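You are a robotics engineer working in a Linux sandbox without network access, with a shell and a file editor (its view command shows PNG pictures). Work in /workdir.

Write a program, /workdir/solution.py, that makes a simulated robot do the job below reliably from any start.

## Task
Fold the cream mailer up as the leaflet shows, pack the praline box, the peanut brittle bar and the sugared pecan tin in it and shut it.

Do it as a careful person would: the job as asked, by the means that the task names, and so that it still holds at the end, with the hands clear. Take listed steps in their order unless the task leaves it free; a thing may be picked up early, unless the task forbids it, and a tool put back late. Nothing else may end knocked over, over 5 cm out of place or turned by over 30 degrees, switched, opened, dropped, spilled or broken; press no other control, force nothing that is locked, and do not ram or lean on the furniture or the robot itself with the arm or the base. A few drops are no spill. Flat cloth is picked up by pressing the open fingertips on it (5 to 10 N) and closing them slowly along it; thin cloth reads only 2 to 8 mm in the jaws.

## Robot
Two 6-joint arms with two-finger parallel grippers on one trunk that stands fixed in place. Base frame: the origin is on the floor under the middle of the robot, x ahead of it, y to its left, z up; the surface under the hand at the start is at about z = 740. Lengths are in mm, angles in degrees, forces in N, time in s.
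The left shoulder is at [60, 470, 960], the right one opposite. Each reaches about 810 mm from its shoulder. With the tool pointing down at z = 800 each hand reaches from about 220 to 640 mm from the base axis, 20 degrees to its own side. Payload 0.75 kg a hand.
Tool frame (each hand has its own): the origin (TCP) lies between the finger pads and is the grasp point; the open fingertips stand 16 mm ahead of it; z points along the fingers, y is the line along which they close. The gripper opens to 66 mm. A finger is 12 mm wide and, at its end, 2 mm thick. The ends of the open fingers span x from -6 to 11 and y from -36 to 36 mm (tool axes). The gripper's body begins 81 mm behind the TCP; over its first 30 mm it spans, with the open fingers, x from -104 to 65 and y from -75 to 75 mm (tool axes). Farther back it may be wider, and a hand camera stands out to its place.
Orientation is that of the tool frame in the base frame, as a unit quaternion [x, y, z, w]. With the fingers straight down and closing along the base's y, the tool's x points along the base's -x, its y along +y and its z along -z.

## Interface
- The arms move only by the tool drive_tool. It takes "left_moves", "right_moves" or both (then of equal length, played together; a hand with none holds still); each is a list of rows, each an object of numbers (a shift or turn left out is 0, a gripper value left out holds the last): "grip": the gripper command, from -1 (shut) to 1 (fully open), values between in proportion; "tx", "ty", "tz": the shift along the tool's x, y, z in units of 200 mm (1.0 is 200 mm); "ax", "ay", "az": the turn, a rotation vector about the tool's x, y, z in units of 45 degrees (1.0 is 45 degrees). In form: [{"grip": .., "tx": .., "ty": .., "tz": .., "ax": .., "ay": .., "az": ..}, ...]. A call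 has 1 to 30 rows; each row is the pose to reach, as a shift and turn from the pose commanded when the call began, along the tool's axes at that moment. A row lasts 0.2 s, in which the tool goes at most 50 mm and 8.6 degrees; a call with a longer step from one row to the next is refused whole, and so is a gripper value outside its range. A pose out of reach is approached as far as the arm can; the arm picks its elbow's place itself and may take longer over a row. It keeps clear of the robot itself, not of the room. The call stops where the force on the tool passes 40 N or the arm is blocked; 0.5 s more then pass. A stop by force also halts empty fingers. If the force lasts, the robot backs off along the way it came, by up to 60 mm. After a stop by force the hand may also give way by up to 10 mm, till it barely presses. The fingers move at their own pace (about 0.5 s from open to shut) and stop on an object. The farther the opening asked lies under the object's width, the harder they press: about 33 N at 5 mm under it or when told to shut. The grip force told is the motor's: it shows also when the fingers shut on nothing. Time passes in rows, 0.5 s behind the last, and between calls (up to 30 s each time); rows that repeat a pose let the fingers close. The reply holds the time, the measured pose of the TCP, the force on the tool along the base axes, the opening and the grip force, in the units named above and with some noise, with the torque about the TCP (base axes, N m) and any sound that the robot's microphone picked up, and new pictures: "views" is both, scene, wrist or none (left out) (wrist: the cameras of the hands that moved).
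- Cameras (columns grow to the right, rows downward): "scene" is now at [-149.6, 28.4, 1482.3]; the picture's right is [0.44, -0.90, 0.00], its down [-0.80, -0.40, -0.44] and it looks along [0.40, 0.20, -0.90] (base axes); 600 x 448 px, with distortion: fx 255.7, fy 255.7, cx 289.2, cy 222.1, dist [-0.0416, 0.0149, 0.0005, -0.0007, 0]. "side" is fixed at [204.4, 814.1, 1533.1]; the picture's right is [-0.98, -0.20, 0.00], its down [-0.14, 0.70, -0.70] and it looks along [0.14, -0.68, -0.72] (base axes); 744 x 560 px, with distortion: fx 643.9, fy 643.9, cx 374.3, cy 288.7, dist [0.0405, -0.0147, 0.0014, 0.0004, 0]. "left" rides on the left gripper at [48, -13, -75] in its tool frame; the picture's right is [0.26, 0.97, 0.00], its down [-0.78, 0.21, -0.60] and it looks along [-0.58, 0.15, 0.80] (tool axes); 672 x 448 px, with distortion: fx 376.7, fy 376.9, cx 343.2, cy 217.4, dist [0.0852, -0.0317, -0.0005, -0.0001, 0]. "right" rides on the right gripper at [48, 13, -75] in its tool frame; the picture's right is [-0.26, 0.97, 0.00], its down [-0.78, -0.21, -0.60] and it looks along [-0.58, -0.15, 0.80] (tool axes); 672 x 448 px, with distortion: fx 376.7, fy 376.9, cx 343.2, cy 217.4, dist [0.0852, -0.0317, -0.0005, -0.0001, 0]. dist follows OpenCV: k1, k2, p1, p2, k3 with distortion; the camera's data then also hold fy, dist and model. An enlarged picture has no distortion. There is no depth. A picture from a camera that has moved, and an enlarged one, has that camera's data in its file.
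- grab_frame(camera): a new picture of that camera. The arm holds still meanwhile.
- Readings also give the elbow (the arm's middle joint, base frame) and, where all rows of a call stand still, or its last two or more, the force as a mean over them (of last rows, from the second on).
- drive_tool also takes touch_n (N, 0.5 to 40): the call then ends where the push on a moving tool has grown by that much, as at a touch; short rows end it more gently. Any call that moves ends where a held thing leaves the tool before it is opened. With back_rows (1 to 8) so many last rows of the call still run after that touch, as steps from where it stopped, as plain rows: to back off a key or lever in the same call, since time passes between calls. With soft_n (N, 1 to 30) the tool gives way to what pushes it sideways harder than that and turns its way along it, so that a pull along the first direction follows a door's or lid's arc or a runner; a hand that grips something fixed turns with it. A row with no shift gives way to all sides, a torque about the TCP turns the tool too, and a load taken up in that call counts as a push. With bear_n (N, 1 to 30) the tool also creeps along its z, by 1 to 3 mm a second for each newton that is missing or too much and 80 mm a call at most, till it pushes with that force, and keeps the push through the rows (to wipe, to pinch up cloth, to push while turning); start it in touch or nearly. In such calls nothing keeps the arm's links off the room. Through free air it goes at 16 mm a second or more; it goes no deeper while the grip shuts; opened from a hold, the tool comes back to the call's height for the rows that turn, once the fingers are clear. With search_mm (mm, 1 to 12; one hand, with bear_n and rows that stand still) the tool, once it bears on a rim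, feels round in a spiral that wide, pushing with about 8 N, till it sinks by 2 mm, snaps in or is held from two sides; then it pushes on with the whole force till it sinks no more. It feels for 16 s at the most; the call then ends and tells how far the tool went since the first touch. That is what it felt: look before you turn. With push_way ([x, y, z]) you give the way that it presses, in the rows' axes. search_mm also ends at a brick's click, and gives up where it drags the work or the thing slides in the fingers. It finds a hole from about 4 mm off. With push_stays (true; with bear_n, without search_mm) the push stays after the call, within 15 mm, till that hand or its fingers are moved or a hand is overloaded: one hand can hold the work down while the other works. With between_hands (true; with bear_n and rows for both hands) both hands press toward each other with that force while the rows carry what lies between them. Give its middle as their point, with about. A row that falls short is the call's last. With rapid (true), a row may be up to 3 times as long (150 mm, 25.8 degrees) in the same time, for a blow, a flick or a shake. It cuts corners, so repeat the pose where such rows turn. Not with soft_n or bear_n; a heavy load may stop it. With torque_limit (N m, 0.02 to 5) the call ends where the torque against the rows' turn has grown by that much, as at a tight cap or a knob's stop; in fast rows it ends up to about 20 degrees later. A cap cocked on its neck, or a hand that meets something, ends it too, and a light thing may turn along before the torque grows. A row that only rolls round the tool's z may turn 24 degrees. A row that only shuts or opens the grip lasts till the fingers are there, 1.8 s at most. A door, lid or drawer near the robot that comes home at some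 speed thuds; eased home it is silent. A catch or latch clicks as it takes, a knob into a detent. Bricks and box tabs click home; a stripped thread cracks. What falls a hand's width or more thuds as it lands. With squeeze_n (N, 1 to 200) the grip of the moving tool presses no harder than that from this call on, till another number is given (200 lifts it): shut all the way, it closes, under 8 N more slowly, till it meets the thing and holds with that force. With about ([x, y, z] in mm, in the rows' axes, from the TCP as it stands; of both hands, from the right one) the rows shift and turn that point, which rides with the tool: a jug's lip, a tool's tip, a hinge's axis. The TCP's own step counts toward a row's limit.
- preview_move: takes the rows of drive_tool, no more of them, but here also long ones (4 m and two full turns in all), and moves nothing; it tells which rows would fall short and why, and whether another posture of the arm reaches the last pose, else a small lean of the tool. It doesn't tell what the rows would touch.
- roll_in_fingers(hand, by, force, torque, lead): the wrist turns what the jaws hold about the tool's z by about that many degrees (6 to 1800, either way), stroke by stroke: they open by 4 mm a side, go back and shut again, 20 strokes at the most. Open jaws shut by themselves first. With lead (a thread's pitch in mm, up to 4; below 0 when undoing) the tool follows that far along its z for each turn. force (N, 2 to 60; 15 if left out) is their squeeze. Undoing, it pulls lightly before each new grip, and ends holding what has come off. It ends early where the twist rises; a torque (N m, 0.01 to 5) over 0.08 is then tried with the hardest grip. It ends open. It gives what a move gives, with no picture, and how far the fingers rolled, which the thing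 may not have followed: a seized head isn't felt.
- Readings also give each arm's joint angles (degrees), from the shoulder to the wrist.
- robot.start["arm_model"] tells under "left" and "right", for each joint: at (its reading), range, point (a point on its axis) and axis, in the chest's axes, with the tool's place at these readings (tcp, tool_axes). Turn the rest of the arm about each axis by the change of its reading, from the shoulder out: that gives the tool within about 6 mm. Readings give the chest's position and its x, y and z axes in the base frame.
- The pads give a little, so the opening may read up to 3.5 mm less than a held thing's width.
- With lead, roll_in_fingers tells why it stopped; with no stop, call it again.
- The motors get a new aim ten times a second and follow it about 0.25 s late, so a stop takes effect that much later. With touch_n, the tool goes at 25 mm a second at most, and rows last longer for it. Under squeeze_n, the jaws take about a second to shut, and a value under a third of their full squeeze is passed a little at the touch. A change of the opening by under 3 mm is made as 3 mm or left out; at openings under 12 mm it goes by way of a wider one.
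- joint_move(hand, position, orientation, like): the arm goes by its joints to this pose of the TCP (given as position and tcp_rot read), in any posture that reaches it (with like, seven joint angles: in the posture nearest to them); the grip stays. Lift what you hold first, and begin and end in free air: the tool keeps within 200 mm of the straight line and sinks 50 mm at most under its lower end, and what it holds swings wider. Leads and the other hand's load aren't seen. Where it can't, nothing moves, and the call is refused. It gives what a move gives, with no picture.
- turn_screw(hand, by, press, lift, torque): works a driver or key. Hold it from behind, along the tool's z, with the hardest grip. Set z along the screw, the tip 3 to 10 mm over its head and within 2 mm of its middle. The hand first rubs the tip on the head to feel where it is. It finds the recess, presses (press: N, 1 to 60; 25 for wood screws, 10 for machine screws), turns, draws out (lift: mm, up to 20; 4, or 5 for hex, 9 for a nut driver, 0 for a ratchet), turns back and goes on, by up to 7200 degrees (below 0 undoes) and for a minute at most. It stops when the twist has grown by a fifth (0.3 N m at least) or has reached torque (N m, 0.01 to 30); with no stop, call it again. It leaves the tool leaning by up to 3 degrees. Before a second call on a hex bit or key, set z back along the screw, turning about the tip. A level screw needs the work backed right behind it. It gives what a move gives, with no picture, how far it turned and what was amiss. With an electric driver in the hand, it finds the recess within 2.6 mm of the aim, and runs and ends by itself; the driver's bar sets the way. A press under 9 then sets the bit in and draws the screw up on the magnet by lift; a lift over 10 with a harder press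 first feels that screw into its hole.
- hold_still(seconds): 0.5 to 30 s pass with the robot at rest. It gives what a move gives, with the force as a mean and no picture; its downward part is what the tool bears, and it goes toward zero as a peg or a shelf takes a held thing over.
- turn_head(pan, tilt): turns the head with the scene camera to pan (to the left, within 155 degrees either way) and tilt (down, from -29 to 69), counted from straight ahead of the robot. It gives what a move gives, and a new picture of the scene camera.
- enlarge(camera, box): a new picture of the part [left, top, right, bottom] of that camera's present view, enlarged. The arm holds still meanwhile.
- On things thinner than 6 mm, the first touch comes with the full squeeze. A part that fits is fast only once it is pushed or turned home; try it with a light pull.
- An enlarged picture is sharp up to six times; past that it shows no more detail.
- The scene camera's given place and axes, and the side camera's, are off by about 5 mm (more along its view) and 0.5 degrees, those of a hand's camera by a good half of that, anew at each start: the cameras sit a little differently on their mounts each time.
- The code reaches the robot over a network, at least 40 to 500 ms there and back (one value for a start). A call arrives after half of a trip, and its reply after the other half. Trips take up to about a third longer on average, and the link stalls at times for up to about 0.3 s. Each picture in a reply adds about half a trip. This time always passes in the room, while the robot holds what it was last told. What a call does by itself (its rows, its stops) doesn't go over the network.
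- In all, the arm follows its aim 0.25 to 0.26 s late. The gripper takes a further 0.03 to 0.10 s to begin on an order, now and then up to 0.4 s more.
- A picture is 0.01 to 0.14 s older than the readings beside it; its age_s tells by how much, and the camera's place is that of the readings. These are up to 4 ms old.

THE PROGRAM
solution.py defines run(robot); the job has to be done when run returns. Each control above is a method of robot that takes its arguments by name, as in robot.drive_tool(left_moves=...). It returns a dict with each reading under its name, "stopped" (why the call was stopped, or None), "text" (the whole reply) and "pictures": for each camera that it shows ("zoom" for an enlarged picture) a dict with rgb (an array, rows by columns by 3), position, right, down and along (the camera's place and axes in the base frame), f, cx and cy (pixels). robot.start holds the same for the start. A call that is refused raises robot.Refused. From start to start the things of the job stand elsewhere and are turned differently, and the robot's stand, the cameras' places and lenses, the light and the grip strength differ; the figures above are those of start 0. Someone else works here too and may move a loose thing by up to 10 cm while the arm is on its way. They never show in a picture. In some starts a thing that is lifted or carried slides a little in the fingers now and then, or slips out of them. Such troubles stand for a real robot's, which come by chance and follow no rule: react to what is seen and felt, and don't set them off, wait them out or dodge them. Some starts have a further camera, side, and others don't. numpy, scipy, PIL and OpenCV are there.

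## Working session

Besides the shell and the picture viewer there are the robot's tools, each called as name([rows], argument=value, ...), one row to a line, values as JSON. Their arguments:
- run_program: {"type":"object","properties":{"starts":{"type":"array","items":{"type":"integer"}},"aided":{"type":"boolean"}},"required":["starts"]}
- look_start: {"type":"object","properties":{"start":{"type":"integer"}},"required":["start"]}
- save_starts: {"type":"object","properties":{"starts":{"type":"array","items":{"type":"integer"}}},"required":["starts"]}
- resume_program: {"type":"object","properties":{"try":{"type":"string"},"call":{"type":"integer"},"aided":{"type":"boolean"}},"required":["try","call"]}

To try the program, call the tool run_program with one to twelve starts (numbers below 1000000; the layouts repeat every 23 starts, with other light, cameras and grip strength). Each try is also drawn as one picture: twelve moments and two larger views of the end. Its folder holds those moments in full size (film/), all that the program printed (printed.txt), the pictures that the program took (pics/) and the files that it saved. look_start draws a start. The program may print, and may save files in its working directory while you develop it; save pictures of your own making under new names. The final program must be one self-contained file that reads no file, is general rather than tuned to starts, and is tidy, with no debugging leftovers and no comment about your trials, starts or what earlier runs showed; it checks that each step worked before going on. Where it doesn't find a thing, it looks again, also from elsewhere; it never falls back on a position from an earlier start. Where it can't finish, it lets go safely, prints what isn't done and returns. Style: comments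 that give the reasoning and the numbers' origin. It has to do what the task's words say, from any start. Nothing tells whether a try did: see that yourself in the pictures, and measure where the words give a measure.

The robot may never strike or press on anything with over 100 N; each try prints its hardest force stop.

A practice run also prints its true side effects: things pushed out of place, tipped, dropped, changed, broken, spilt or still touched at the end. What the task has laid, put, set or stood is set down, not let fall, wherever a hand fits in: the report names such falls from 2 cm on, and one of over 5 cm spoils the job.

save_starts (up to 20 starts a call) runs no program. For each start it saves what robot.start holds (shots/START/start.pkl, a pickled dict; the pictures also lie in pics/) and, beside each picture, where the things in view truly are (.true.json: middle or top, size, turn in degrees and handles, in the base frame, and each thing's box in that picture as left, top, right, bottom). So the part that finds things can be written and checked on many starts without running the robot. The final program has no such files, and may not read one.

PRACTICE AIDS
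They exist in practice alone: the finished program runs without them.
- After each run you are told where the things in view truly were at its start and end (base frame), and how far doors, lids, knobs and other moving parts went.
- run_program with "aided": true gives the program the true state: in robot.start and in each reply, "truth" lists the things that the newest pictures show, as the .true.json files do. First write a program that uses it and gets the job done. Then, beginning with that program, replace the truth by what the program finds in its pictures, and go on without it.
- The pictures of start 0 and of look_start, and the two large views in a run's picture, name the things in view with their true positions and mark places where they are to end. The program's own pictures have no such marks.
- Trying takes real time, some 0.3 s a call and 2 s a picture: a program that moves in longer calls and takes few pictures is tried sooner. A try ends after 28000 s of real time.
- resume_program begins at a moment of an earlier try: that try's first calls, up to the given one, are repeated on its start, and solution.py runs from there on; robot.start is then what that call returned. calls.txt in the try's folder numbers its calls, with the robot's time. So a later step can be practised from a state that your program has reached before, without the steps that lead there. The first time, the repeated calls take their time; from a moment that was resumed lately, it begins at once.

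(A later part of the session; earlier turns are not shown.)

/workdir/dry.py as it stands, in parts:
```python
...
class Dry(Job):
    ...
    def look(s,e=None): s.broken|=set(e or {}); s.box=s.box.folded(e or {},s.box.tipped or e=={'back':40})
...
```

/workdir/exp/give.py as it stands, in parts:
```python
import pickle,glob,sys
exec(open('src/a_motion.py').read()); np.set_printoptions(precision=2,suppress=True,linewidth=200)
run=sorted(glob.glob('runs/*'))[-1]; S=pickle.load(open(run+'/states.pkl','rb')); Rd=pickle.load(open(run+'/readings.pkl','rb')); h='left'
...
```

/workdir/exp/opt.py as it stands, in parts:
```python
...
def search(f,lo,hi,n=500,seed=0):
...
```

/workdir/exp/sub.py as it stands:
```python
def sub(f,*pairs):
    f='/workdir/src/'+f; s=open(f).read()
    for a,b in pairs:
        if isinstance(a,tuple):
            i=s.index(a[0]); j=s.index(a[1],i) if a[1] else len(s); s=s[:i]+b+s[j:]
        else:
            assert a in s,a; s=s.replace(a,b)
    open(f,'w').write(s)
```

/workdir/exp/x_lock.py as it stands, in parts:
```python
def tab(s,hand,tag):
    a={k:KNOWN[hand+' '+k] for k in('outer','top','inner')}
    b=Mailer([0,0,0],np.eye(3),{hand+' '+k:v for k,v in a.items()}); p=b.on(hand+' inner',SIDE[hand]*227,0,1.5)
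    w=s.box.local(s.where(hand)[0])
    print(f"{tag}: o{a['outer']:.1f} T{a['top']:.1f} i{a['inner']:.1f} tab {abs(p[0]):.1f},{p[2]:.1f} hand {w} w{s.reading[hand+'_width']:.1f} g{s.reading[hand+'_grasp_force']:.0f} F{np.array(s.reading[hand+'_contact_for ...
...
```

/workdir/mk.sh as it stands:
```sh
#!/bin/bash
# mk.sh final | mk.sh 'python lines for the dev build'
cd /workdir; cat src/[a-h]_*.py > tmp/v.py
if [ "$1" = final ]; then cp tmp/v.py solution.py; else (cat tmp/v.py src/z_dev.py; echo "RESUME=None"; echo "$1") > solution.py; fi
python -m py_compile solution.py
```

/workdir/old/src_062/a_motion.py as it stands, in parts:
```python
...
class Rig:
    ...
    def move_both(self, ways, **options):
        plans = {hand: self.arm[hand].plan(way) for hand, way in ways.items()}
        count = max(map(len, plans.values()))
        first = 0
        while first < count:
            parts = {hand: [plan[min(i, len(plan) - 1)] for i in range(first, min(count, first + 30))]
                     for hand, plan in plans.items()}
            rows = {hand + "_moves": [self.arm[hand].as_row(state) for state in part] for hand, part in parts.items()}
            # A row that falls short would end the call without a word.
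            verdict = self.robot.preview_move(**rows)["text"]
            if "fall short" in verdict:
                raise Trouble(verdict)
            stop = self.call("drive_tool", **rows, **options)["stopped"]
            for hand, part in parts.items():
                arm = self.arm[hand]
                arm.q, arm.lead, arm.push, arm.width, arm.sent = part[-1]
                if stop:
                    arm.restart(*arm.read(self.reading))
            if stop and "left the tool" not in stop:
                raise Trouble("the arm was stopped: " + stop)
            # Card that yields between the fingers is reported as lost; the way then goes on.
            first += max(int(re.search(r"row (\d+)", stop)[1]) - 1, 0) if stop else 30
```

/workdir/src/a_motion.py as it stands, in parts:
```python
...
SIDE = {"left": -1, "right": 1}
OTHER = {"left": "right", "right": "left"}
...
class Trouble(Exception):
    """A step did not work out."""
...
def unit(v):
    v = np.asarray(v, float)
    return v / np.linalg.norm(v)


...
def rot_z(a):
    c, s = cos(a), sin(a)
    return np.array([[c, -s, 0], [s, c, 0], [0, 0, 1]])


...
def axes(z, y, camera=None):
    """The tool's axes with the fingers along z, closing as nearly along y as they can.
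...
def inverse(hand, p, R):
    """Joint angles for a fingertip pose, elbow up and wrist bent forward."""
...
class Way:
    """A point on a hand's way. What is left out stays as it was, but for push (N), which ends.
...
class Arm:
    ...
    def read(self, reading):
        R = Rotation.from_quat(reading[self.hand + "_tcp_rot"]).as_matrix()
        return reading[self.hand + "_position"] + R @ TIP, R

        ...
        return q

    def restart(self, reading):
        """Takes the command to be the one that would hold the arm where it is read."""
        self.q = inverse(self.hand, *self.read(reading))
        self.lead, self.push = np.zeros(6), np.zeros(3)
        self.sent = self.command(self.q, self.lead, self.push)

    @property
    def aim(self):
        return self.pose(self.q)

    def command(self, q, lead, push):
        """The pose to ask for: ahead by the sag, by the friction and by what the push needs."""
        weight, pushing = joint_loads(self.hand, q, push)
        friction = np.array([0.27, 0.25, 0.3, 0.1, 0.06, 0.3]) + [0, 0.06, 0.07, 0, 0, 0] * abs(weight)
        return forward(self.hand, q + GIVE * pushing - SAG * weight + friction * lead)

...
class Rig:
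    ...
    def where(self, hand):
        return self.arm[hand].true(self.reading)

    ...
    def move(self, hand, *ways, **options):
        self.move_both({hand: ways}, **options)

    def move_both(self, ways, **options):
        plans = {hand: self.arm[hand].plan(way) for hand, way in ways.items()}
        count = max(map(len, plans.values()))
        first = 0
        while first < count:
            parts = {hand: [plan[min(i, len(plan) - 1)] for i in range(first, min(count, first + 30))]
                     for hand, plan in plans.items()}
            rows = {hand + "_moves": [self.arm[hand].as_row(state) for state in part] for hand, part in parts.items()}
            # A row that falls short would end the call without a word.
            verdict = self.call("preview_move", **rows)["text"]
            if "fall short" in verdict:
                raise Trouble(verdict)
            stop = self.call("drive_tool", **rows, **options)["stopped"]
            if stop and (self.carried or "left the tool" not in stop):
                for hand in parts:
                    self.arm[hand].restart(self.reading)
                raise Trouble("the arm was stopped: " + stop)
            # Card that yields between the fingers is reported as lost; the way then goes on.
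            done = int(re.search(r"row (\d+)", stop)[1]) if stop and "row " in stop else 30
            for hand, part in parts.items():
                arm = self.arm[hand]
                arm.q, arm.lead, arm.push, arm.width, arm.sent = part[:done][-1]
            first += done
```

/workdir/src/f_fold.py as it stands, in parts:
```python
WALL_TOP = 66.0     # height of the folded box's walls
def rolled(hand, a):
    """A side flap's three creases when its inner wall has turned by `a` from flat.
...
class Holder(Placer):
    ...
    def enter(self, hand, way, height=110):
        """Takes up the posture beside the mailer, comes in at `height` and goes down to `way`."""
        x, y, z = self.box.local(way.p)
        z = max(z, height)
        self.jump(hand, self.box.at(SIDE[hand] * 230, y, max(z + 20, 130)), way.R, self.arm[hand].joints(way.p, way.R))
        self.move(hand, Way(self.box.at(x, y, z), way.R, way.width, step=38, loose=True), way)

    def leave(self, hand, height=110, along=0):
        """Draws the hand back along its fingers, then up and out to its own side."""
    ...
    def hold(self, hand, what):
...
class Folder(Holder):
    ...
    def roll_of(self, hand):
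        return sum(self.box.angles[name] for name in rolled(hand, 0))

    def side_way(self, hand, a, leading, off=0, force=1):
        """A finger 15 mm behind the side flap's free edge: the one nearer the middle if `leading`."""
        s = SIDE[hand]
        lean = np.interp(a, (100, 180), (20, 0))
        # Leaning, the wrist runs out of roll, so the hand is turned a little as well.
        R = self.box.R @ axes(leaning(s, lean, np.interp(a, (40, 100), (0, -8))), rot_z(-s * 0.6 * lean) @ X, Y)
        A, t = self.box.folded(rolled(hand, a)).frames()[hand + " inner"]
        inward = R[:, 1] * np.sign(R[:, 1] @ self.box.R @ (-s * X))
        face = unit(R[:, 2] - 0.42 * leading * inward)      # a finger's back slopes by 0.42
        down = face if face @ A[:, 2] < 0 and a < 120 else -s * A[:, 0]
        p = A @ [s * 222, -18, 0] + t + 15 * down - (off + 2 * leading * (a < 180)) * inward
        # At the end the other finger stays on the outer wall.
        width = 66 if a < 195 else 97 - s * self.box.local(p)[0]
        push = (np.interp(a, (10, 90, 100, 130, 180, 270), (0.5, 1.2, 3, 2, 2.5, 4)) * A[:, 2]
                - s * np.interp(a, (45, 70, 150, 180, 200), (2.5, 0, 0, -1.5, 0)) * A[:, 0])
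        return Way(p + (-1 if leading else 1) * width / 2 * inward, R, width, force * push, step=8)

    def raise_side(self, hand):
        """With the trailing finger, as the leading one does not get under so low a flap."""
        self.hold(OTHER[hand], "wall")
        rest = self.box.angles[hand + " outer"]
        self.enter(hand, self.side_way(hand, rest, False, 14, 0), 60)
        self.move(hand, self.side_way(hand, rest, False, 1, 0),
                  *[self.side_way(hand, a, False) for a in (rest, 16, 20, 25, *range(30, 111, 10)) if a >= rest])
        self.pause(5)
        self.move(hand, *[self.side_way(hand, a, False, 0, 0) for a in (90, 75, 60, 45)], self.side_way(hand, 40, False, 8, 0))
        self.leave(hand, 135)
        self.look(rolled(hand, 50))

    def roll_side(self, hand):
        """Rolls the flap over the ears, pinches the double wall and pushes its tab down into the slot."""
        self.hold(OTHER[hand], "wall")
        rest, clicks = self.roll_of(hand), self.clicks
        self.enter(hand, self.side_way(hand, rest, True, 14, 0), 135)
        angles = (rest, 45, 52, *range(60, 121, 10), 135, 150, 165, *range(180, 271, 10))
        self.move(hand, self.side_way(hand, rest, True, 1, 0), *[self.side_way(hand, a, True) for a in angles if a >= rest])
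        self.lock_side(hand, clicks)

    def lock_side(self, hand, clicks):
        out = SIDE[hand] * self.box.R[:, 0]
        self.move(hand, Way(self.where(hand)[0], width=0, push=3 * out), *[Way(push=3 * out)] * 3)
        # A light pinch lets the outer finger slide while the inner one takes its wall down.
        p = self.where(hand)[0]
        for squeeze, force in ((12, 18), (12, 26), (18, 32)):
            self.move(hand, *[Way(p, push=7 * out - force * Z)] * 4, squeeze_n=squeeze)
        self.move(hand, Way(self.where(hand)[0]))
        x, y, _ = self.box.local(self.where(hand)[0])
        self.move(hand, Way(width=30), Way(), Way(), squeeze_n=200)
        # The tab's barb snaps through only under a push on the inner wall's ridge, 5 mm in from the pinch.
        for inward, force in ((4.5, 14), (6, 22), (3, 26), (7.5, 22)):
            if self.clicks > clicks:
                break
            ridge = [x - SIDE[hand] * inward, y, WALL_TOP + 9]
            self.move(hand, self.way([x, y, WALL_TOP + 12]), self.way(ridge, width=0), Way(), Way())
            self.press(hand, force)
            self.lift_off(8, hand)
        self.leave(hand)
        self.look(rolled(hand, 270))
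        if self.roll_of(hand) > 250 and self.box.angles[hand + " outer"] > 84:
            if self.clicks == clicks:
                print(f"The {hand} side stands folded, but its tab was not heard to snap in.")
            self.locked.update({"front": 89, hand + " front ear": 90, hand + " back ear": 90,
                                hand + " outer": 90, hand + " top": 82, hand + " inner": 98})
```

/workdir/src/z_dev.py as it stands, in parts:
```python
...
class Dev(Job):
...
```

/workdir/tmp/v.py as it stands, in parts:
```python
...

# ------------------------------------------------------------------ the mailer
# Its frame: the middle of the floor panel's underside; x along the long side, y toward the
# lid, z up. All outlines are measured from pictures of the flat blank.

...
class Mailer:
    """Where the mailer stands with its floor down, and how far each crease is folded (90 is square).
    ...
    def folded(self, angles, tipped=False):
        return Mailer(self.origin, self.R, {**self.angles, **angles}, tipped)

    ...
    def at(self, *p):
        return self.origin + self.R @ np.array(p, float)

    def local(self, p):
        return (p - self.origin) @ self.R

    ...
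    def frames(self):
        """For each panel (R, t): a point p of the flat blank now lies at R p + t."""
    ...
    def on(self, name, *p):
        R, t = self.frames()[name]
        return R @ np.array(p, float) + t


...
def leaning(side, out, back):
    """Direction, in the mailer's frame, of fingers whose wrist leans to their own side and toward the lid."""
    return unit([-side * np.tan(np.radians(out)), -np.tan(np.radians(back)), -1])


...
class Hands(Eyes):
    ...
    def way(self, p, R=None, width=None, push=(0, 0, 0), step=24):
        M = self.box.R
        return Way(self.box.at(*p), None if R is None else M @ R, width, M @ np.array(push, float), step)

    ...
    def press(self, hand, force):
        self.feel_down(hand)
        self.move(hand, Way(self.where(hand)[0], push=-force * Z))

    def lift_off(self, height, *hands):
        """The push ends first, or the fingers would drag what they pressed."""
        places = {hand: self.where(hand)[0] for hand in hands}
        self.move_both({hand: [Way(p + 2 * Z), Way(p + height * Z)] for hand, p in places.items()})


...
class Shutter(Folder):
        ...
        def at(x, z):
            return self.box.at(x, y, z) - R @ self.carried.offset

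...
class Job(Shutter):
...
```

```bash
cd /workdir; python - <<'E'
import sys; sys.path.insert(0,'exp')
from sub import sub
sub('a_motion.py',
(('    def restart(self, reading):','    @property\n    def aim'),'''    def restart(self, reading):
        """After a stop the robot takes the measured pose for the commanded one."""
        self.sent = self.read(reading)
        self.q = inverse(self.hand, *self.sent)
        self.lead, self.push = np.zeros(6), np.zeros(3)

'''),
(('            if stop and (self.carried or','\n\n# ------------------------------------------------------------------ the mailer') if False else ('            if stop and (self.carried or',None),'''            if stop and "left the tool" not in stop:
                for hand in parts:
                    self.arm[hand].restart(self.reading)
                raise Trouble("the arm was stopped: " + stop)
            done = int(re.search(r"row (\\d+)", stop)[1]) if stop and "row " in stop else 30
            for hand, part in parts.items():
                arm = self.arm[hand]
                arm.q, arm.lead, arm.push, arm.width, arm.sent = part[:done][-1]
            # Card that yields between the fingers is reported as lost too; the way then goes on.
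            if stop and self.carried:
                raise Trouble(f"the {self.carried.name} has slipped out of the hand")
            first += done
'''))
sub('f_fold.py',
(('    def side_way(self','    def raise_side'),'''    def side_way(self, hand, a, leading, off=0, force=1):
        """A finger 15 mm behind the side flap's free edge: the one nearer the middle if `leading`."""
        s, rest = SIDE[hand], self.roll_of(hand)
        lean = np.interp(a, (100, 180), (20, 0))
        # Leaning, the wrist runs out of roll, so the hand is turned a little as well.
        R = self.box.R @ axes(leaning(s, lean, np.interp(a, (40, 100), (0, -8))), rot_z(-s * 0.6 * lean) @ X, Y)
        # A flap that has been rolled before stays curled, and takes the usual shape only on the way.
        curl = np.interp(a, (rest, max(rest + 40, 190)), (1, 0)) * (rest > 75)
        box = self.box.folded({name: angle + curl * (self.box.angles[name] - rolled(hand, rest)[name])
                               for name, angle in rolled(hand, a).items()})
        A, t = box.frames()[hand + " inner"]
        inward = R[:, 1] * np.sign(R[:, 1] @ self.box.R @ (-s * X))
        face = unit(R[:, 2] - 0.42 * leading * inward)      # a finger's back slopes by 0.42
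        down = face if face @ A[:, 2] < 0 and a < 120 else -s * A[:, 0]
        p = A @ [s * 222, -18, 0] + t + 15 * down - off * (inward if a < 120 else A[:, 2]) - 2 * leading * (a < 180) * inward
        # At the end the other finger stays on the outer wall.
        width = 66 if a < 195 else min(2.2 + s * (box.on(hand + " outer", s * 156, 0, 0) - p) @ box.R[:, 0], 66)
        push = (np.interp(a, (10, 90, 100, 130, 180, 270), (0.5, 1.2, 3, 2, 2.5, 4)) * A[:, 2]
                - s * np.interp(a, (45, 70, 150, 180, 200), (2.5, 0, 0, -1.5, 0)) * A[:, 0])
        return Way(p + (-1 if leading else 1) * width / 2 * inward, R, width, force * (1 + curl) * push, step=8)

'''),
(('    def roll_side(self',None),'''    def roll_side(self, hand):
        """Rolls the flap over the ears and locks its tab in the floor's slot, which is heard as a click."""
        self.hold(OTHER[hand], "wall")
        rest, clicks = self.roll_of(hand), self.clicks
        self.enter(hand, self.side_way(hand, rest, True, 14, 0), 135)
        angles = (rest, 45, 52, *range(60, 121, 10), 135, 150, 165, *range(180, 271, 10))
        self.move(hand, self.side_way(hand, rest, True, 1, 0), *[self.side_way(hand, a, True) for a in angles if a >= rest])
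        self.wipe_down(hand, clicks)
        if self.clicks == clicks:
            self.press_ridge(hand, clicks)
        self.leave(hand)
        self.look(rolled(hand, 270))
        if self.roll_of(hand) > 250 and self.box.angles[hand + " outer"] > 84:
            if self.clicks == clicks:
                print(f"The {hand} side stands folded, but its tab was not heard to snap in.")
            self.locked.update({"front": 89, hand + " front ear": 90, hand + " back ear": 90,
                                hand + " outer": 90, hand + " top": 82, hand + " inner": 98})

    def wipe_down(self, hand, clicks):
        """Pinches the double wall, which sets the tab over its slot, and pushes down in an ever lighter pinch.

        The outer finger then begins to slide, while the inner one takes its wall along.
        """
        out = SIDE[hand] * self.box.R[:, 0]
        self.move(hand, Way(self.where(hand)[0], width=0, push=3 * out), *[Way(push=3 * out)] * 3)
        p = self.where(hand)[0]
        for squeeze, force in ((14, 30), (9, 32), (6, 36), (7, 46), (4, 46), (2.5, 46)):
            self.move(hand, *[Way(p, push=2 * out - force * Z)] * 5, squeeze_n=squeeze)
            if self.clicks > clicks or self.where(hand)[0][2] < p[2] - 12:
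                break
        self.move(hand, Way(self.where(hand)[0]))
        self.move(hand, Way(width=30), Way(), Way(), squeeze_n=200)

    def press_ridge(self, hand, clicks):
        """Presses a tab home that is only partly in. The tips' long side lies aslant, to find the narrow ridge."""
        (x, y, _), R = self.box.local(self.where(hand)[0]), self.box.R.T @ self.arm[hand].aim[1]
        self.move(hand, self.way([x, y, WALL_TOP + 12]))
        for inward, force in ((3, 18), (5, 28), (1.5, 36)):
            ridge = [x - SIDE[hand] * inward, y, WALL_TOP + 9]
            self.move(hand, self.way(ridge, rot_z(SIDE[hand] * 35) @ R, 0), Way(), Way())
            self.press(hand, force)
            self.lift_off(8, hand)
            if self.clicks > clicks:
                break
'''))
E
cat >> exp/x_lock.py <<'E'
def failfirst(s,hand,clicks):
    tab(s,hand,'rolled')
    if s.count[s.step]<=NFAIL:
        s.move(hand, Way(s.where(hand)[0]),Way(width=30), Way(), Way(), squeeze_n=200); s.move(hand,Way(s.where(hand)[0]+55*Z,step=10)); s.leave(hand); s.look(rolled(hand,270)); raise Trouble('forced')
    if NOWIPE:
        out = SIDE[hand] * s.box.R[:, 0]
        s.move(hand, Way(s.where(hand)[0], width=0, push=3 * out), *[Way(push=3 * out)] * 3); p=s.where(hand)[0]
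        s.move(hand, *[Way(p, push=2 * out - 24 * Z)] * 4, squeeze_n=16)
        s.move(hand, Way(s.where(hand)[0])); s.move(hand, Way(width=30), Way(), Way(), squeeze_n=200)
    else: Job.wipe_down(s,hand,clicks)
    tab(s,hand,'wiped')
E
./mk.sh 'exec(open("/workdir/exp/x_lock.py").read()); Dev.wipe_down=failfirst; NFAIL=1; NOWIPE=1; Dev.TRIES=3; Dev.STOP="lean the lid back"'; python dry.py | tail -5
```

```text
373 0 -90 0
    crease the front wall {'other': 12} ('dummy', 'dummy', array([17., 22., 88.]))
    fold the front wall up {'other': 7} ('f+1', 'rail', array([-15.,  -9.,  84.]))
The right side stands folded, but its tab was not heard to snap in.
The left side stands folded, but its tab was not heard to snap in.
```

resume_program(try="063_start25", call=463, aided=true)

```text
start 25: the program ran to its end; ended at 753 s after 78 calls; force stops 2, the hardest at 50 N; side effects: none; picture: runs/066_start25/film.png
truly, at the start (base frame, mm): cream mailer middle [393.0, 25.0, 741.0], turned -55.0 degrees; praline box middle [513.0, 268.0, 748.0], turned -62.0 degrees; cream mailer inside top [397.0, 27.0, 743.0], turned -55.0 degrees; peanut brittle bar middle [635.0, -218.0, 748.0], turned 145.0 degrees; sugared pecan tin middle [400.0, -270.0, 748.0], turned -157.0 degrees; cream mailer left outer wall middle [321.0, 127.0, 741.0], turned to -0.0 degrees (shut 90.0, open 0.0); cream mailer left wall top middle [301.0, 156.0, 741.0], turned to -0.0 degrees (shut 90.0, open 0.0); cream mailer left back ear middle [391.0, 157.0, 741.0], turned to 0.0 degrees (shut 90.0, open 0.0); cream mailer left front ear middle [270.0, 71.0, 741.0], turned to -0.0 degrees (shut 90.0, open 0.0); cream mailer left inner wall middle [281.0, 183.0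, 741.0], turned to -0.0 degrees (shut 90.0, open 0.0); cream mailer back wall middle [455.0, 69.0, 741.0], turned to -0.0 degrees (shut 90.0, open 0.0); cream mailer front wall middle [332.0, -18.0, 741.0], turned to 0.0 degrees (shut 90.0, open 0.0); cream mailer left lid wing middle [454.0, 196.0, 741.0], turned to 0.0 degrees (shut 90.0, open 0.0); cream mailer lid middle [515.0, 112.0, 741.0], turned to -0.0 degrees (shut 90.0, open 0.0); cream mailer right front ear middle [396.0, -106.0, 741.0], turned to -0.0 degrees (shut 90.0, open 0.0); cream mailer right back ear middle [517.0, -21.0, 741.0], turned to 0.0 degrees (shut 90.0, open 0.0)
truly, at the end (base frame, mm): cream mailer middle [381.0, -5.0, 741.0], turned -90.0 degrees; praline box middle [403.0, 347.0, 748.0], turned -38.0 degrees; cream mailer inside top [385.0, -5.0, 743.0], turned -90.0 degrees; peanut brittle bar middle [635.0, -218.0, 748.0], turned 145.0 degrees; sugared pecan tin middle [400.0, -352.0, 748.0], turned -169.0 degrees; cream mailer left wall top middle [381.0, 126.0, 793.0], turned to 71.3 degrees (shut 90.0, open 0.0); cream mailer left inner wall middle [381.0, 105.0, 820.0], turned to 6.8 degrees (shut 90.0, open 0.0); cream mailer right wall top middle [380.0, -95.0, 805.0], turned to 81.1 degrees (shut 90.0, open 0.0); cream mailer right lid wing middle [457.0, -110.0, 840.0], turned to 0.1 degrees (shut 90.0, open 0.0); cream mailer left outer wall middle [381.0, 108.0, 766.0], turned to 50.7 degrees (shut 90.0, open 0.0); cream mailer left lid wing middle [459.0, 99.0, 840.0], turned to 0.0 degrees (shut 90.0, open 0.0); cream mailer right outer wall middle [380.0, -99.0, 773.0], turned to 89.6 degrees (shut 90.0, open 0.0); cream mailer left front ear middle [356.0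, 87.0, 772.0], turned to 84.7 degrees (shut 90.0, open 0.0); cream mailer right inner wall middle [380.0, -91.0, 775.0], turned to 98.2 degrees (shut 90.0, open 0.0)
truly, parts that move: cream mailer left outer wall turns from 90 (shut) to 0 (open) degrees: -0 at the start, -0 to 89.5 on the way, 50.7 at the end; cream mailer left wall top turns from 90 (shut) to 0 (open) degrees: -0 at the start, -0 to 131.2 on the way, 71.3 at the end; cream mailer left back ear turns from 90 (shut) to 0 (open) degrees: 0 at the start, 0 to 89.2 on the way, 78.1 at the end; cream mailer left front ear turns from 90 (shut) to 0 (open) degrees: -0 at the start, -0 to 89.3 on the way, 84.7 at the end; cream mailer left inner wall turns from 90 (shut) to 0 (open) degrees: -0 at the start, -31.1 to 100.7 on the way, 6.8 at the end; cream mailer back wall turns from 90 (shut) to 0 (open) degrees: -0 at the start, -0 to 71.8 on the way, 71.5 at the end; cream mailer front wall turns from 90 (shut) to 0 (open) degrees: 0 at the start, 0 to 89.1 on the way, 89.1 at the end; cream mailer left lid wing turns from 90 (shut) to 0 (open) degrees: 0 at the start, 0 to 0 on the way, 0 at the end
rolled: o89.3 T73.3 i99.4 tab 78.8,3.3 hand [-86.4 -17.7  26.6] w13.9 g12 F[7.9 3.4 2.2] c1
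Trying to lock the left side: forced
again: lock the left side #484
Trying to lock the left side: the arm was stopped: stopped in row 16 (left hand): the force on the tool passed its limit at 48 N (the readings are from after the stop); the commanded pose is now the measured one
again: lock the left side #511
Trying to lock the left side: the arm was stopped: stopped in row 21 (left hand): the force on the tool passed its limit at 50 N (the readings are from after the stop); the commanded pose is now the measured one
again: lock the left side #541
stopped at lock the left side
```

```bash
cd /workdir; cat $(ls -d runs/* | tail -1)/log.txt | cut -c1-170
```

```text
RESUMED 063_start25 463
== #463 t638 lock the left side
  #464 joint  mailer[382 -5  2 -91  0] box[403 347  8 -38  0] bar[ 635 -218  8 145  0] tin[ 400 -352  8 -169  0] ri=98 rT=81 f=89 ro=90 rbe=89 b=72 lfe=84
  #466 enter L -226,-31,64 e-0,-1,-1 w66 | lo=47
  #470 roll_side L -86,-18,27 e5,0,6 w14 | lT=86 li=12 lfe=89 lo=90 lbe=89 li=99 lT=73
  #472 failfirst L -83,-16,32 e3,1,6 w30 | li=86 lT=69
  #474 failfirst L -83,-16,87 e1,0,-0 w30 | li=54 lfe=84 lT=50 lo=51 lbe=78
  #478 SEE q0.99 [378.1  -2.4] -91.1 lo53 lT52 li50 lfe93 ERR [-1.9 -0.2] -0.3 li-5 lfe+9 (2s)
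TROUBLE forced
  #480 retreat R 48,-49,29 e3,-4,-9 w14 | mailer[381 -8  1 -91  0]
  #482 leave R 231,-45,109 e-0,0,-1 w14 | mailer[380 -10  1 -91  0]
  #484 SEE q0.97 [376.8  -6.4] -91.4 lfe99 ERR [-1.6  0.5] -0.5 lfe+15 lbe+4 (3s)
== #484 t672 lock the left side
  #485 SEE q0.97 [376.8  -6.4] -91.3  ERR [-1.6  0.5] -0.4 lfe+15 lbe+5 (0s)
  #490 hold_wall R 45,-44,38 e0,1,0 w2 |
  #492 hold_wall R 44,-44,37 e-1,0,-0 w2 | mailer[381 -8  2 -91  0]
  #494 hold_wall R 43,-44,37 e-0,0,-0 w2 |
  #495 SEE q0.98 [379.2  -5. ] -90.8 f84 ERR [ 0.1 -0.2] -0.1 lT-4 lfe+14 lbe+5 (1s)
  #500 roll_side L -79,-12,63 e0,0,0 w46 | STOP stopped in row 16 (left hand): the force on the tool passed  mailer[383 -10  2 -92  0] li=21 lT=91 lbe=75
TROUBLE the arm was stopped: stopped in row 16 (left hand): the force on the tool passed its limit at 48 N (the readings are from after the stop); the commanded pose is n
  #502 retreat L -77,-11,66 e2,1,3 w58 | li=31 lT=77
  #504 leave L -226,-17,114 e4,2,4 w58 | lT=57 li=24
  #507 retreat R 43,-39,45 e-2,6,8 w14 |
  #509 leave R 226,-32,122 e-4,6,12 w14 |
  #511 SEE q0.94 [380.   -5.5] -91.3 f89 lT48 li33 lfe93 lbe79 ERR [-1.5  0.4] -0.4 lT-9 li+9 lfe+8 lbe+5 (3s)
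== #511 t710 lock the left side
  #512 SEE q0.94 [380.   -5.5] -91.3  ERR [-1.5  0.4] -0.4 lT-8 li+7 lfe+8 lbe+5 (0s)
  #517 hold_wall R 45,-44,37 e-0,1,-0 w2 | mailer[384 -8  2 -91  0]
  #519 hold_wall R 44,-44,37 e-1,1,-0 w2 |
  #521 hold_wall R 44,-44,37 e-0,-0,-0 w2 |
  #522 SEE q0.92 [382.4  -4.9] -91.1 f84 ERR [-0.6 -0.6] -0.0 lT-5 li+7 lfe+7 (1s)
  #524 slide_home R 41,-50,37 e1,2,0 w2 | mailer[380 -3  2 -90  0]
  #525 SEE q0.95 [376.8  -0.4] -90.0 f89 ERR [-1.6 -0.3] -0.3 lT-8 li+6 lfe+7 (0s)
  #530 roll_side L -80,-14,63 e0,0,0 w37 | STOP stopped in row 21 (left hand): the force on the tool passed  mailer[381 -6  1 -91  0] li=-31 lT=131 lo=57 lbe=78
TROUBLE the arm was stopped: stopped in row 21 (left hand): the force on the tool passed its limit at 50 N (the readings are from after the stop); the commanded pose is n
  #532 retreat L -76,-14,65 e4,0,2 w50 | li=9 lT=97 lo=55
  #534 leave L -223,-20,114 e7,0,4 w50 | lT=71 li=7
  #537 retreat R 45,-39,46 e-1,5,9 w14 |
  #539 leave R 225,-35,120 e-5,5,10 w14 |
  #540 joint  lo=51
  #541 SEE q0.95 [377.4  -2. ] -90.3 li28 ERR [-1.6  0.4] -0.3 lT-19 li+21 lfe+8 (3s)
== #541 t753 lock the left side
END t753 real 142
```

```bash
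cd /workdir; cat dry.py | head -70; python - <<'E'
import sys; sys.path.insert(0,'/workdir/tmp')
from v import *
np.set_printoptions(precision=0,suppress=True,linewidth=200)
for cx in (365,376,390):
  b=Mailer([cx,0,740],rot_z(-90))
  for lean,turn,back in ((20,12,-8),(24,14,-8),(28,17,-8),(32,20,-8),(28,17,0),(28,17,-15),(32,12,-15)):
    s=1; R=b.R@axes(leaning(s,lean,back),rot_z(-s*turn)@X,Y)
    print(cx,lean,turn,back,[inverse('right',b.at(x,-18,55),R) for x in (120,65)])
E
```

```text
"""kinematic dry run of the folding steps: reach, stand and hand-hand gaps for several work places"""
import sys,pickle,os,itertools; sys.path.insert(0,'/workdir/tmp'); os.chdir('/workdir/tmp')
exec(open('/workdir/tmp/v.py').read())
def short(n): return ''.join(w[0] for w in n.replace('wing','W').replace('top','T').replace('tuck','K').replace('lid','D').split())
exec(open('/workdir/src/chk.py').read())
np.set_printoptions(precision=0,suppress=True,linewidth=200)
class R0:
    start=pickle.load(open('/workdir/shots/4/start.pkl','rb')); Refused=KeyError
class Dry(Job):
    def where(s,h): return s.arm[h].aim
    def call(s,*a,**k): pass
    def look(s,e=None): s.broken|=set(e or {}); s.box=s.box.folded(e or {},s.box.tipped or e=={'back':40})
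    def begin(s):
        for h in HANDS: s.park(h)
    def place(s): pass
    def check_pinch(s,*a): pass
    def check_load(s): pass
    def inside(s,n): s.k=getattr(s,'k',0)+1; return [s.seat(),None,s.seat()+[30*(-1)**s.k,-20,0]][s.k%3]
    def load_slid(s): return False
    def feel_down(s,*hs,depths=None):
        for h in hs: s.move(h,Way(s.arm[h].aim[0]-(53-16*len(s.packed) if depths else 8)*Z))
    def take(s,name):
        c,yaw={'p':([400,-330,740],30),'e':([350,330,740],100),'u':([450,300,740],0)}['p' if 'pral' in name else 'e' if 'pean' in name else 'u']; c=np.array(c,float)
        h='left' if c[1]>0 else 'right'; p,R=s.grasp(h,name,c,yaw); s.jump(h,p+30*Z,R); s.carried=Load(h,name,R.T@(c-p),None)
    def note(s,k,v): s.w[k]=min(s.w.get(k,999),v)
    def jump(s,h,p,R,like=None):
        a=s.arm[h]; a.q=a.joints(np.array(p,float),R,like,True); a.sent=a.command(a.q,0*a.q,0*Z); s.note('jump',joint_room(a.q)+3); joint_room(a.q)<0 and print('jump',h,p,a.q); s.note('stand',s.stand_gap(*a.sent)-4)
    def move_both(s,ways,**k):
        for h,w in ways.items():
            a=s.arm[h]; rows=a.plan(w)
            for r in rows:
                s.note('room',joint_room(np.r_[r[0][:5],0])); s.note('stand',s.stand_gap(*r[4])-4); s.note('leaflet',s.leaflet_gap(HAND_BODY@r[4][1].T+r[4][0]))
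            if OTHERS and not s.parked(OTHER[h]):
                o=s.arm[OTHER[h]]; tree=cKDTree(np.vstack(list(hand_parts(o.width).values()))@o.aim[1].T+o.aim[0])
                names=[k for k,v in hand_parts(o.width).items() for _ in v]
                for r in rows[::3]:
                    for k,v in hand_parts(r[3]).items():
                        d,i=tree.query(v@r[4][1].T+r[4][0])
                        if d.min()-4<s.w.get('other',999): s.why=(k,names[i[d.argmin()]],s.box.local(r[4][0]))
                        s.note('other',d.min()-4)
            a.q,a.lead,a.push,a.width,a.sent=rows[-1]
    def attempt(s,what,step,arguments,done):
        s.w={}
        try: step(*arguments)
        except Trouble as t: print('   ',what,t); s.holder=(None,None); [s.park(h) for h in HANDS]; s.box=s.box.folded(GOOD[what]); return
        GOOD.setdefault(what,s.box.angles); bad={k:round(v) for k,v in s.w.items() if v<{'room':1.5,'jump':3,'stand':7,'other':12,'leaflet':0}[k]}
        if bad: print('   ',what,bad,s.why if 'other' in bad else '')
GOOD={}; OTHERS=len(sys.argv)<2
import collections; GOOD=collections.defaultdict(dict)
for cx,cy,yaw,foot,z in eval(sys.argv[1]) if len(sys.argv)>1 else [(373,0,-90,627,0)]:
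    print(cx,cy,yaw,z); g=Dry(R0); g.box=Mailer([cx,cy,740],rot_z(yaw)); g.table=np.array([[180,-700],[900,-700],[900,700],[180,700.]]); g.leaflet=np.array([[foot,-170],[900,-170],[900,170],[foot,170.]])
    for h in HANDS: g.arm[h].zero=z*np.array([0,1,0,3,0,5.])
    for sts in g.stages():
        for st in sts: g.attempt(*st)
365 20 12 -8 [array([  47.,   23.,  114.,   19.,   24., -137.]), array([  53.,   29.,  103.,   12.,   28., -126.])]
365 24 14 -8 [array([  46.,   22.,  116.,   31.,   22., -147.]), array([  51.,   28.,  106.,   22.,   24., -133.])]
365 28 17 -8 [array([  44.,   22.,  118.,   46.,   20., -160.]), array([  50.,   27.,  109.,   35.,   21., -143.])]
365 32 20 -8 [array([  43.,   22.,  120.,   63.,   20., -173.]), array([  49.,   27.,  111.,   51.,   19., -155.])]
365 28 17 0 [array([  41.,   24.,  114.,   45.,   30., -156.]), array([  47.,   29.,  104.,   38.,   31., -144.])]
365 28 17 -15 [array([  47.,   21.,  122.,   48.,   11., -163.]), array([  53.,   26.,  112.,   25.,   13., -135.])]
365 32 12 -15 [array([ 46.,  21., 124.,  78.,  12., 161.]), array([  51.,   26.,  114.,   53.,   11., -169.])]
376 20 12 -8 [array([  46.,   24.,  112.,   19.,   26., -138.]), array([  51.,   30.,  101.,   13.,   29., -127.])]
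376 24 14 -8 [array([  45.,   23.,  114.,   31.,   23., -148.]), array([  50.,   29.,  104.,   22.,   25., -135.])]
376 28 17 -8 [array([  43.,   23.,  116.,   45.,   21., -159.]), array([  49.,   28.,  107.,   34.,   22., -143.])]
376 32 20 -8 [array([  42.,   23.,  118.,   61.,   21., -171.]), array([  47.,   28.,  109.,   50.,   21., -155.])]
376 28 17 0 [array([  40.,   25.,  112.,   44.,   31., -156.]), array([  46.,   30.,  102.,   38.,   32., -145.])]
376 28 17 -15 [array([  46.,   22.,  120.,   47.,   12., -162.]), array([  52.,   27.,  110.,   26.,   14., -137.])]
376 32 12 -15 [array([ 44.,  22., 122.,  74.,  13., 164.]), array([  50.,   27.,  112.,   52.,   12., -168.])]
390 20 12 -8 [array([  45.,   25.,  110.,   19.,   27., -140.]), array([  50.,   31.,   99.,   13.,   31., -129.])]
390 24 14 -8 [array([  43.,   25.,  112.,   30.,   24., -149.]), array([  49.,   30.,  102.,   22.,   27., -136.])]
390 28 17 -8 [array([  42.,   25.,  114.,   44.,   23., -159.]), array([  47.,   30.,  104.,   34.,   24., -144.])]
390 32 20 -8 [array([  40.,   25.,  116.,   58.,   23., -170.]), array([  46.,   29.,  107.,   48.,   22., -154.])]
390 28 17 0 [array([  39.,   27.,  109.,   42.,   33., -156.]), array([  45.,   32.,  100.,   37.,   34., -145.])]
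390 28 17 -15 [array([  44.,   23.,  118.,   45.,   14., -162.]), array([  50.,   28.,  108.,   27.,   15., -139.])]
390 32 12 -15 [array([ 43.,  23., 120.,  69.,  14., 168.]), array([  49.,   28.,  110.,   50.,   13., -167.])]
```

```bash
cd /workdir; python - <<'E'
import sys; sys.path.insert(0,'exp')
from sub import sub
sub('f_fold.py',
(('    def side_way(self','    def raise_side'),'''    def side_axes(self, hand, lean, back):
        """Leaning, the wrist runs out of roll, so the hand is turned a little as well. Also gives the way inward."""
        s = SIDE[hand]
        R = self.box.R @ axes(leaning(s, lean, back), rot_z(-s * 0.6 * lean) @ X, Y)
        return R, R[:, 1] * np.sign(R[:, 1] @ self.box.R @ (-s * X))

    def side_way(self, hand, a, leading, off=0, force=1):
        """A finger 15 mm behind the side flap's free edge: the one nearer the middle if `leading`."""
        s = SIDE[hand]
        R, inward = self.side_axes(hand, np.interp(a, (100, 180), (20, 0)), np.interp(a, (40, 100), (0, -8)))
        A, t = self.box.folded(rolled(hand, a)).frames()[hand + " inner"]
        face = unit(R[:, 2] - 0.42 * leading * inward)      # a finger's back slopes by 0.42
        down = face if face @ A[:, 2] < 0 and a < 120 else -s * A[:, 0]
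        p = A @ [s * 222, -18, 0] + t + 15 * down - (off + 2 * leading * (a < 180)) * inward
        # At the end the other finger stays on the outer wall.
        width = 66 if a < 195 else 97 - s * self.box.local(p)[0]
        push = (np.interp(a, (10, 90, 100, 130, 180, 270), (0.5, 1.2, 3, 2, 2.5, 4)) * A[:, 2]
                - s * np.interp(a, (45, 70, 150, 180, 200), (2.5, 0, 0, -1.5, 0)) * A[:, 0])
        return Way(p + (-1 if leading else 1) * width / 2 * inward, R, width, force * push, step=8)

    def curled_way(self, hand, a, off=0):
        """The same for a flap that has been rolled and has sprung out, and is too limp to be dragged.

        One finger presses its inner wall on the ears (at 178); the other, lower by the hand's lean, raises the outer.
        """
        s, (outer, _, inner) = SIDE[hand], map(self.box.angles.get, rolled(hand, 0))
        R, inward = self.side_axes(hand, np.interp(a, (195, 240), (27, 0)), -8)
        outer, inner = np.interp(a, (180, 210), (outer, 90)), max(inner, rolled(hand, a)[hand + " inner"])
        box = self.box.folded(dict(zip(rolled(hand, 0), (outer, a - outer - inner, inner))))
        A, t = box.frames()[hand + " inner"]
        p = A @ [s * 209, -21, -off] + t
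        gap = (p - box.on(hand + " outer", s * 156, -18, 0)) @ inward
        width = min(gap + np.interp(a, (170, 180, 190), (30, 8, 1)), 66)
        return Way(p - width / 2 * inward, R, width, (0 if off else np.interp(a, (160, 178), (2, 4))) * A[:, 2], step=8)

'''),
(('        self.enter(hand, self.side_way(hand, rest, True, 14, 0), 135)','        self.wipe_down(hand, clicks)'),
'''        if rest < 100:
            ways = [self.side_way(hand, rest, True, off, 0) for off in (14, 1)]
            ways += [self.side_way(hand, a, True) for a in (rest, 45, 52, *range(60, 121, 10), 135, 150, 165, *range(180, 231, 10)) if a >= rest]
        else:
            ways = [self.curled_way(hand, rest, off) for off in (16, 3)]
            ways += [self.curled_way(hand, a) for a in (*range(110, 161, 10), *range(170, 231, 5)) if a >= min(rest, 180)]
        self.enter(hand, ways[0], 135)
        self.move(hand, *ways[1:], *[self.side_way(hand, a, True) for a in range(240, 271, 10)])
'''))
E
cat >> exp/x_lock.py <<'E'
_mb=Dev.move_both
def stepwise(s,ways,**k):
    h,w=list(ways.items())[0]
    if len(w)>12 and s.roll_of(h)>100 and 'lock' in s.step:
        for i in range(0,len(w),2): _mb(s,{h:w[i:i+2]},**k); tab(s,h,f'w{i}')
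    else: _mb(s,ways,**k)
E
./mk.sh 'exec(open("/workdir/exp/x_lock.py").read()); Dev.wipe_down=failfirst; Dev.move_both=stepwise; NFAIL=1; NOWIPE=1; Dev.TRIES=2; Dev.STOP="lean the lid back"'
```

```text
(no output)
```

resume_program(try="063_start25", call=463, aided=true)

```text
start 25: the program ran to its end; ended at 742 s after 96 calls; force stops 0; side effects: gift box front is still touched; picture: runs/067_start25/film.png
truly, at the start (base frame, mm): cream mailer middle [393.0, 25.0, 741.0], turned -55.0 degrees; praline box middle [513.0, 268.0, 748.0], turned -62.0 degrees; cream mailer inside top [397.0, 27.0, 743.0], turned -55.0 degrees; peanut brittle bar middle [635.0, -218.0, 748.0], turned 145.0 degrees; sugared pecan tin middle [400.0, -270.0, 748.0], turned -157.0 degrees; cream mailer left outer wall middle [321.0, 127.0, 741.0], turned to -0.0 degrees (shut 90.0, open 0.0); cream mailer left wall top middle [301.0, 156.0, 741.0], turned to -0.0 degrees (shut 90.0, open 0.0); cream mailer left back ear middle [391.0, 157.0, 741.0], turned to 0.0 degrees (shut 90.0, open 0.0); cream mailer left front ear middle [270.0, 71.0, 741.0], turned to -0.0 degrees (shut 90.0, open 0.0); cream mailer left inner wall middle [281.0, 183.0, 741.0], turned to -0.0 degrees (shut 90.0, open 0.0); cream mailer back wall middle [455.0, 69.0, 741.0], turned to -0.0 degrees (shut 90.0, open 0.0); cream mailer front wall middle [332.0, -18.0, 741.0], turned to 0.0 degrees (shut 90.0, open 0.0); cream mailer left lid wing middle [454.0, 196.0, 741.0], turned to 0.0 degrees (shut 90.0, open 0.0); cream mailer lid middle [515.0, 112.0, 741.0], turned to -0.0 degrees (shut 90.0, open 0.0); cream mailer right front ear middle [396.0, -106.0, 741.0],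 turned to -0.0 degrees (shut 90.0, open 0.0); cream mailer right back ear middle [517.0, -21.0, 741.0], turned to 0.0 degrees (shut 90.0, open 0.0)
truly, at the end (base frame, mm): cream mailer middle [388.0, -10.0, 742.0], turned -92.0 degrees; praline box middle [403.0, 347.0, 748.0], turned -38.0 degrees; cream mailer inside top [392.0, -10.0, 743.0], turned -92.0 degrees; peanut brittle bar middle [635.0, -218.0, 748.0], turned 145.0 degrees; sugared pecan tin middle [400.0, -352.0, 748.0], turned -169.0 degrees; cream mailer right inner wall middle [385.0, -96.0, 775.0], turned to 98.3 degrees (shut 90.0, open 0.0); cream mailer front wall middle [344.0, -8.0, 773.0], turned to 88.6 degrees (shut 90.0, open 0.0); cream mailer right wall top middle [384.0, -100.0, 805.0], turned to 81.0 degrees (shut 90.0, open 0.0); cream mailer right outer wall middle [384.0, -103.0, 774.0], turned to 89.6 degrees (shut 90.0, open 0.0); cream mailer right back ear middle [420.0, -101.0, 776.0], turned to 89.2 degrees (shut 90.0, open 0.0); cream mailer back wall middle [442.0, -12.0, 772.0], turned to 71.6 degrees (shut 90.0, open 0.0); cream mailer right lid wing middle [461.0, -118.0, 841.0], turned to 0.1 degrees (shut 90.0, open 0.0); cream mailer lid middle [466.0, -13.0, 842.0], turned to -0.7 degrees (shut 90.0, open 0.0); cream mailer left front ear middle [366.0, 79.0, 772.0], turned to 96.5 degrees (shut 90.0, open 0.0); cream mailer left back ear middle [428.0, 82.0, 776.0], turned to 78.1 degrees (shut 90.0, open 0.0); cream mailer left outer wall middle [393.0, 103.0, 767.0], turned to 51.2 degrees (shut 90.0, open 0.0)
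truly, parts that move: cream mailer left outer wall turns from 90 (shut) to 0 (open) degrees: -0 at the start, -0 to 89.9 on the way, 51.2 at the end; cream mailer left wall top turns from 90 (shut) to 0 (open) degrees: -0 at the start, -10.1 to 86.5 on the way, 15.5 at the end; cream mailer left back ear turns from 90 (shut) to 0 (open) degrees: 0 at the start, 0 to 89.4 on the way, 78.1 at the end; cream mailer left front ear turns from 90 (shut) to 0 (open) degrees: -0 at the start, -0 to 163.6 on the way, 96.5 at the end; cream mailer left inner wall turns from 90 (shut) to 0 (open) degrees: -0 at the start, -0 to 122.9 on the way, 70.3 at the end; cream mailer back wall turns from 90 (shut) to 0 (open) degrees: -0 at the start, -0 to 71.6 on the way, 71.6 at the end; cream mailer front wall turns from 90 (shut) to 0 (open) degrees: 0 at the start, 0 to 90.3 on the way, 88.6 at the end; cream mailer left lid wing turns from 90 (shut) to 0 (open) degrees: 0 at the start, 0 to 0 on the way, 0 at the end
rolled: o89.4 T72.9 i99.9 tab 78.9,3.3 hand [-86.3 -17.8  27.1] w13.9 g15 F[5.7 2.2 3.5] c1
Trying to lock the left side: forced
again: lock the left side #486
w0: o49.6 T53.4 i66.5 tab 69.9,67.7 hand [-114.8  -28.8   50.8] w65.5 g0 F[-5.7 -4.3  4.5] c1
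w2: o55.3 T51.8 i67.6 tab 63.6,65.7 hand [-103.1  -26.4   52.2] w53.7 g0 F[-8.8 -6.2 15. ] c1
w4: o64.2 T19.2 i99.1 tab 57.7,62.2 hand [-92.4 -24.1  53.4] w45.9 g8 F[-15.7  -9.9  18.5] c1
w6: o68.7 T-1.0 i117.2 tab 55.1,61.0 hand [-84.  -15.7  53.9] w44.4 g12 F[-18.1 -10.   20.6] c1
w8: o81.0 T-2.7 i116.1 tab 42.6,54.5 hand [-71.2 -12.1  53. ] w43.5 g10 F[-16.4  -8.7  23.8] c1
w10: o81.9 T-3.2 i116.8 tab 41.9,53.5 hand [-70.1 -10.8  54.7] w42.2 g12 F[-18.4 -11.   26.7] c1
w12: o83.8 T-8.5 i121.4 tab 40.6,52.3 hand [-68.5  -9.5  56.3] w41.1 g17 F[-11.9  -8.2  27.7] c1
w14: o84.9 T-8.9 i121.9 tab 39.7,51.2 hand [-67.5  -8.7  57.2] w41.1 g33 F[ 0.2 -4.6 28.5] c1
w16: o85.5 T-10.1 i122.9 tab 39.3,50.8 hand [-67.6  -9.   57.4] w39.6 g28 F[ 9.5  1.6 19.4] c1
rolled: o85.5 T-10.1 i122.9 tab 39.3,50.8 hand [-67.6  -9.   57.4] w39.6 g28 F[ 9.5  1.6 19.4] c1
wiped: o88.7 T-1.4 i115.9 tab 36.3,46.1 hand [-70.4 -12.3  59.5] w33.2 g10 F[ 5.3  4.5 -2.9] c1
again: lock the left side #559
stopped at lock the left side
```

```bash
cd /workdir; python - <<'E'
import sys; sys.path.insert(0,'exp')
from sub import sub
sub('f_fold.py',
(('    def curled_way(self','    def raise_side'),'''    def curled_way(self, hand, a, off=0):
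        """The same for a flap that has been rolled and has sprung out, and is too limp to be dragged.

        One finger keeps the inner wall just above the ears; the other, lower by the hand's lean, raises the outer.
        """
        s, (rest, _, inner) = SIDE[hand], map(self.box.angles.get, rolled(hand, 0))
        R, inward = self.side_axes(hand, np.interp(a, (195, 240), (29, 0)), -8)
        outer = max(rest, np.interp(a, (166, 170, 178, 195), (50, 60, 72, 90)) * (a > 166))
        inner = max(inner, rolled(hand, a)[hand + " inner"])
        box = self.box.folded(dict(zip(rolled(hand, 0), (outer, a - outer - inner, inner))))
        p = box.on(hand + " inner", s * 210, -21, -off)
        gap = (p - box.on(hand + " outer", s * 156, -18, 0)) @ inward
        width = min(gap + np.interp(a, (164, 166), (20, 1)), 66)
        return Way(p - width / 2 * inward, R, width, step=5)

'''),
('''(*range(110, 161, 10), *range(170, 231, 5)) if a >= min(rest, 180)]''','''(*range(114, 165, 10), 166, 166, 168, *range(170, 231, 4)) if a >= min(rest, 164)]'''),
('self.curled_way(hand, rest, off) for off','self.curled_way(hand, min(rest, 164), off) for off'))
E
./mk.sh 'exec(open("/workdir/exp/x_lock.py").read()); Dev.wipe_down=failfirst; Dev.move_both=stepwise; NFAIL=1; NOWIPE=1; Dev.TRIES=2; Dev.STOP="lean the lid back"'
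```

```text
(no output)
```

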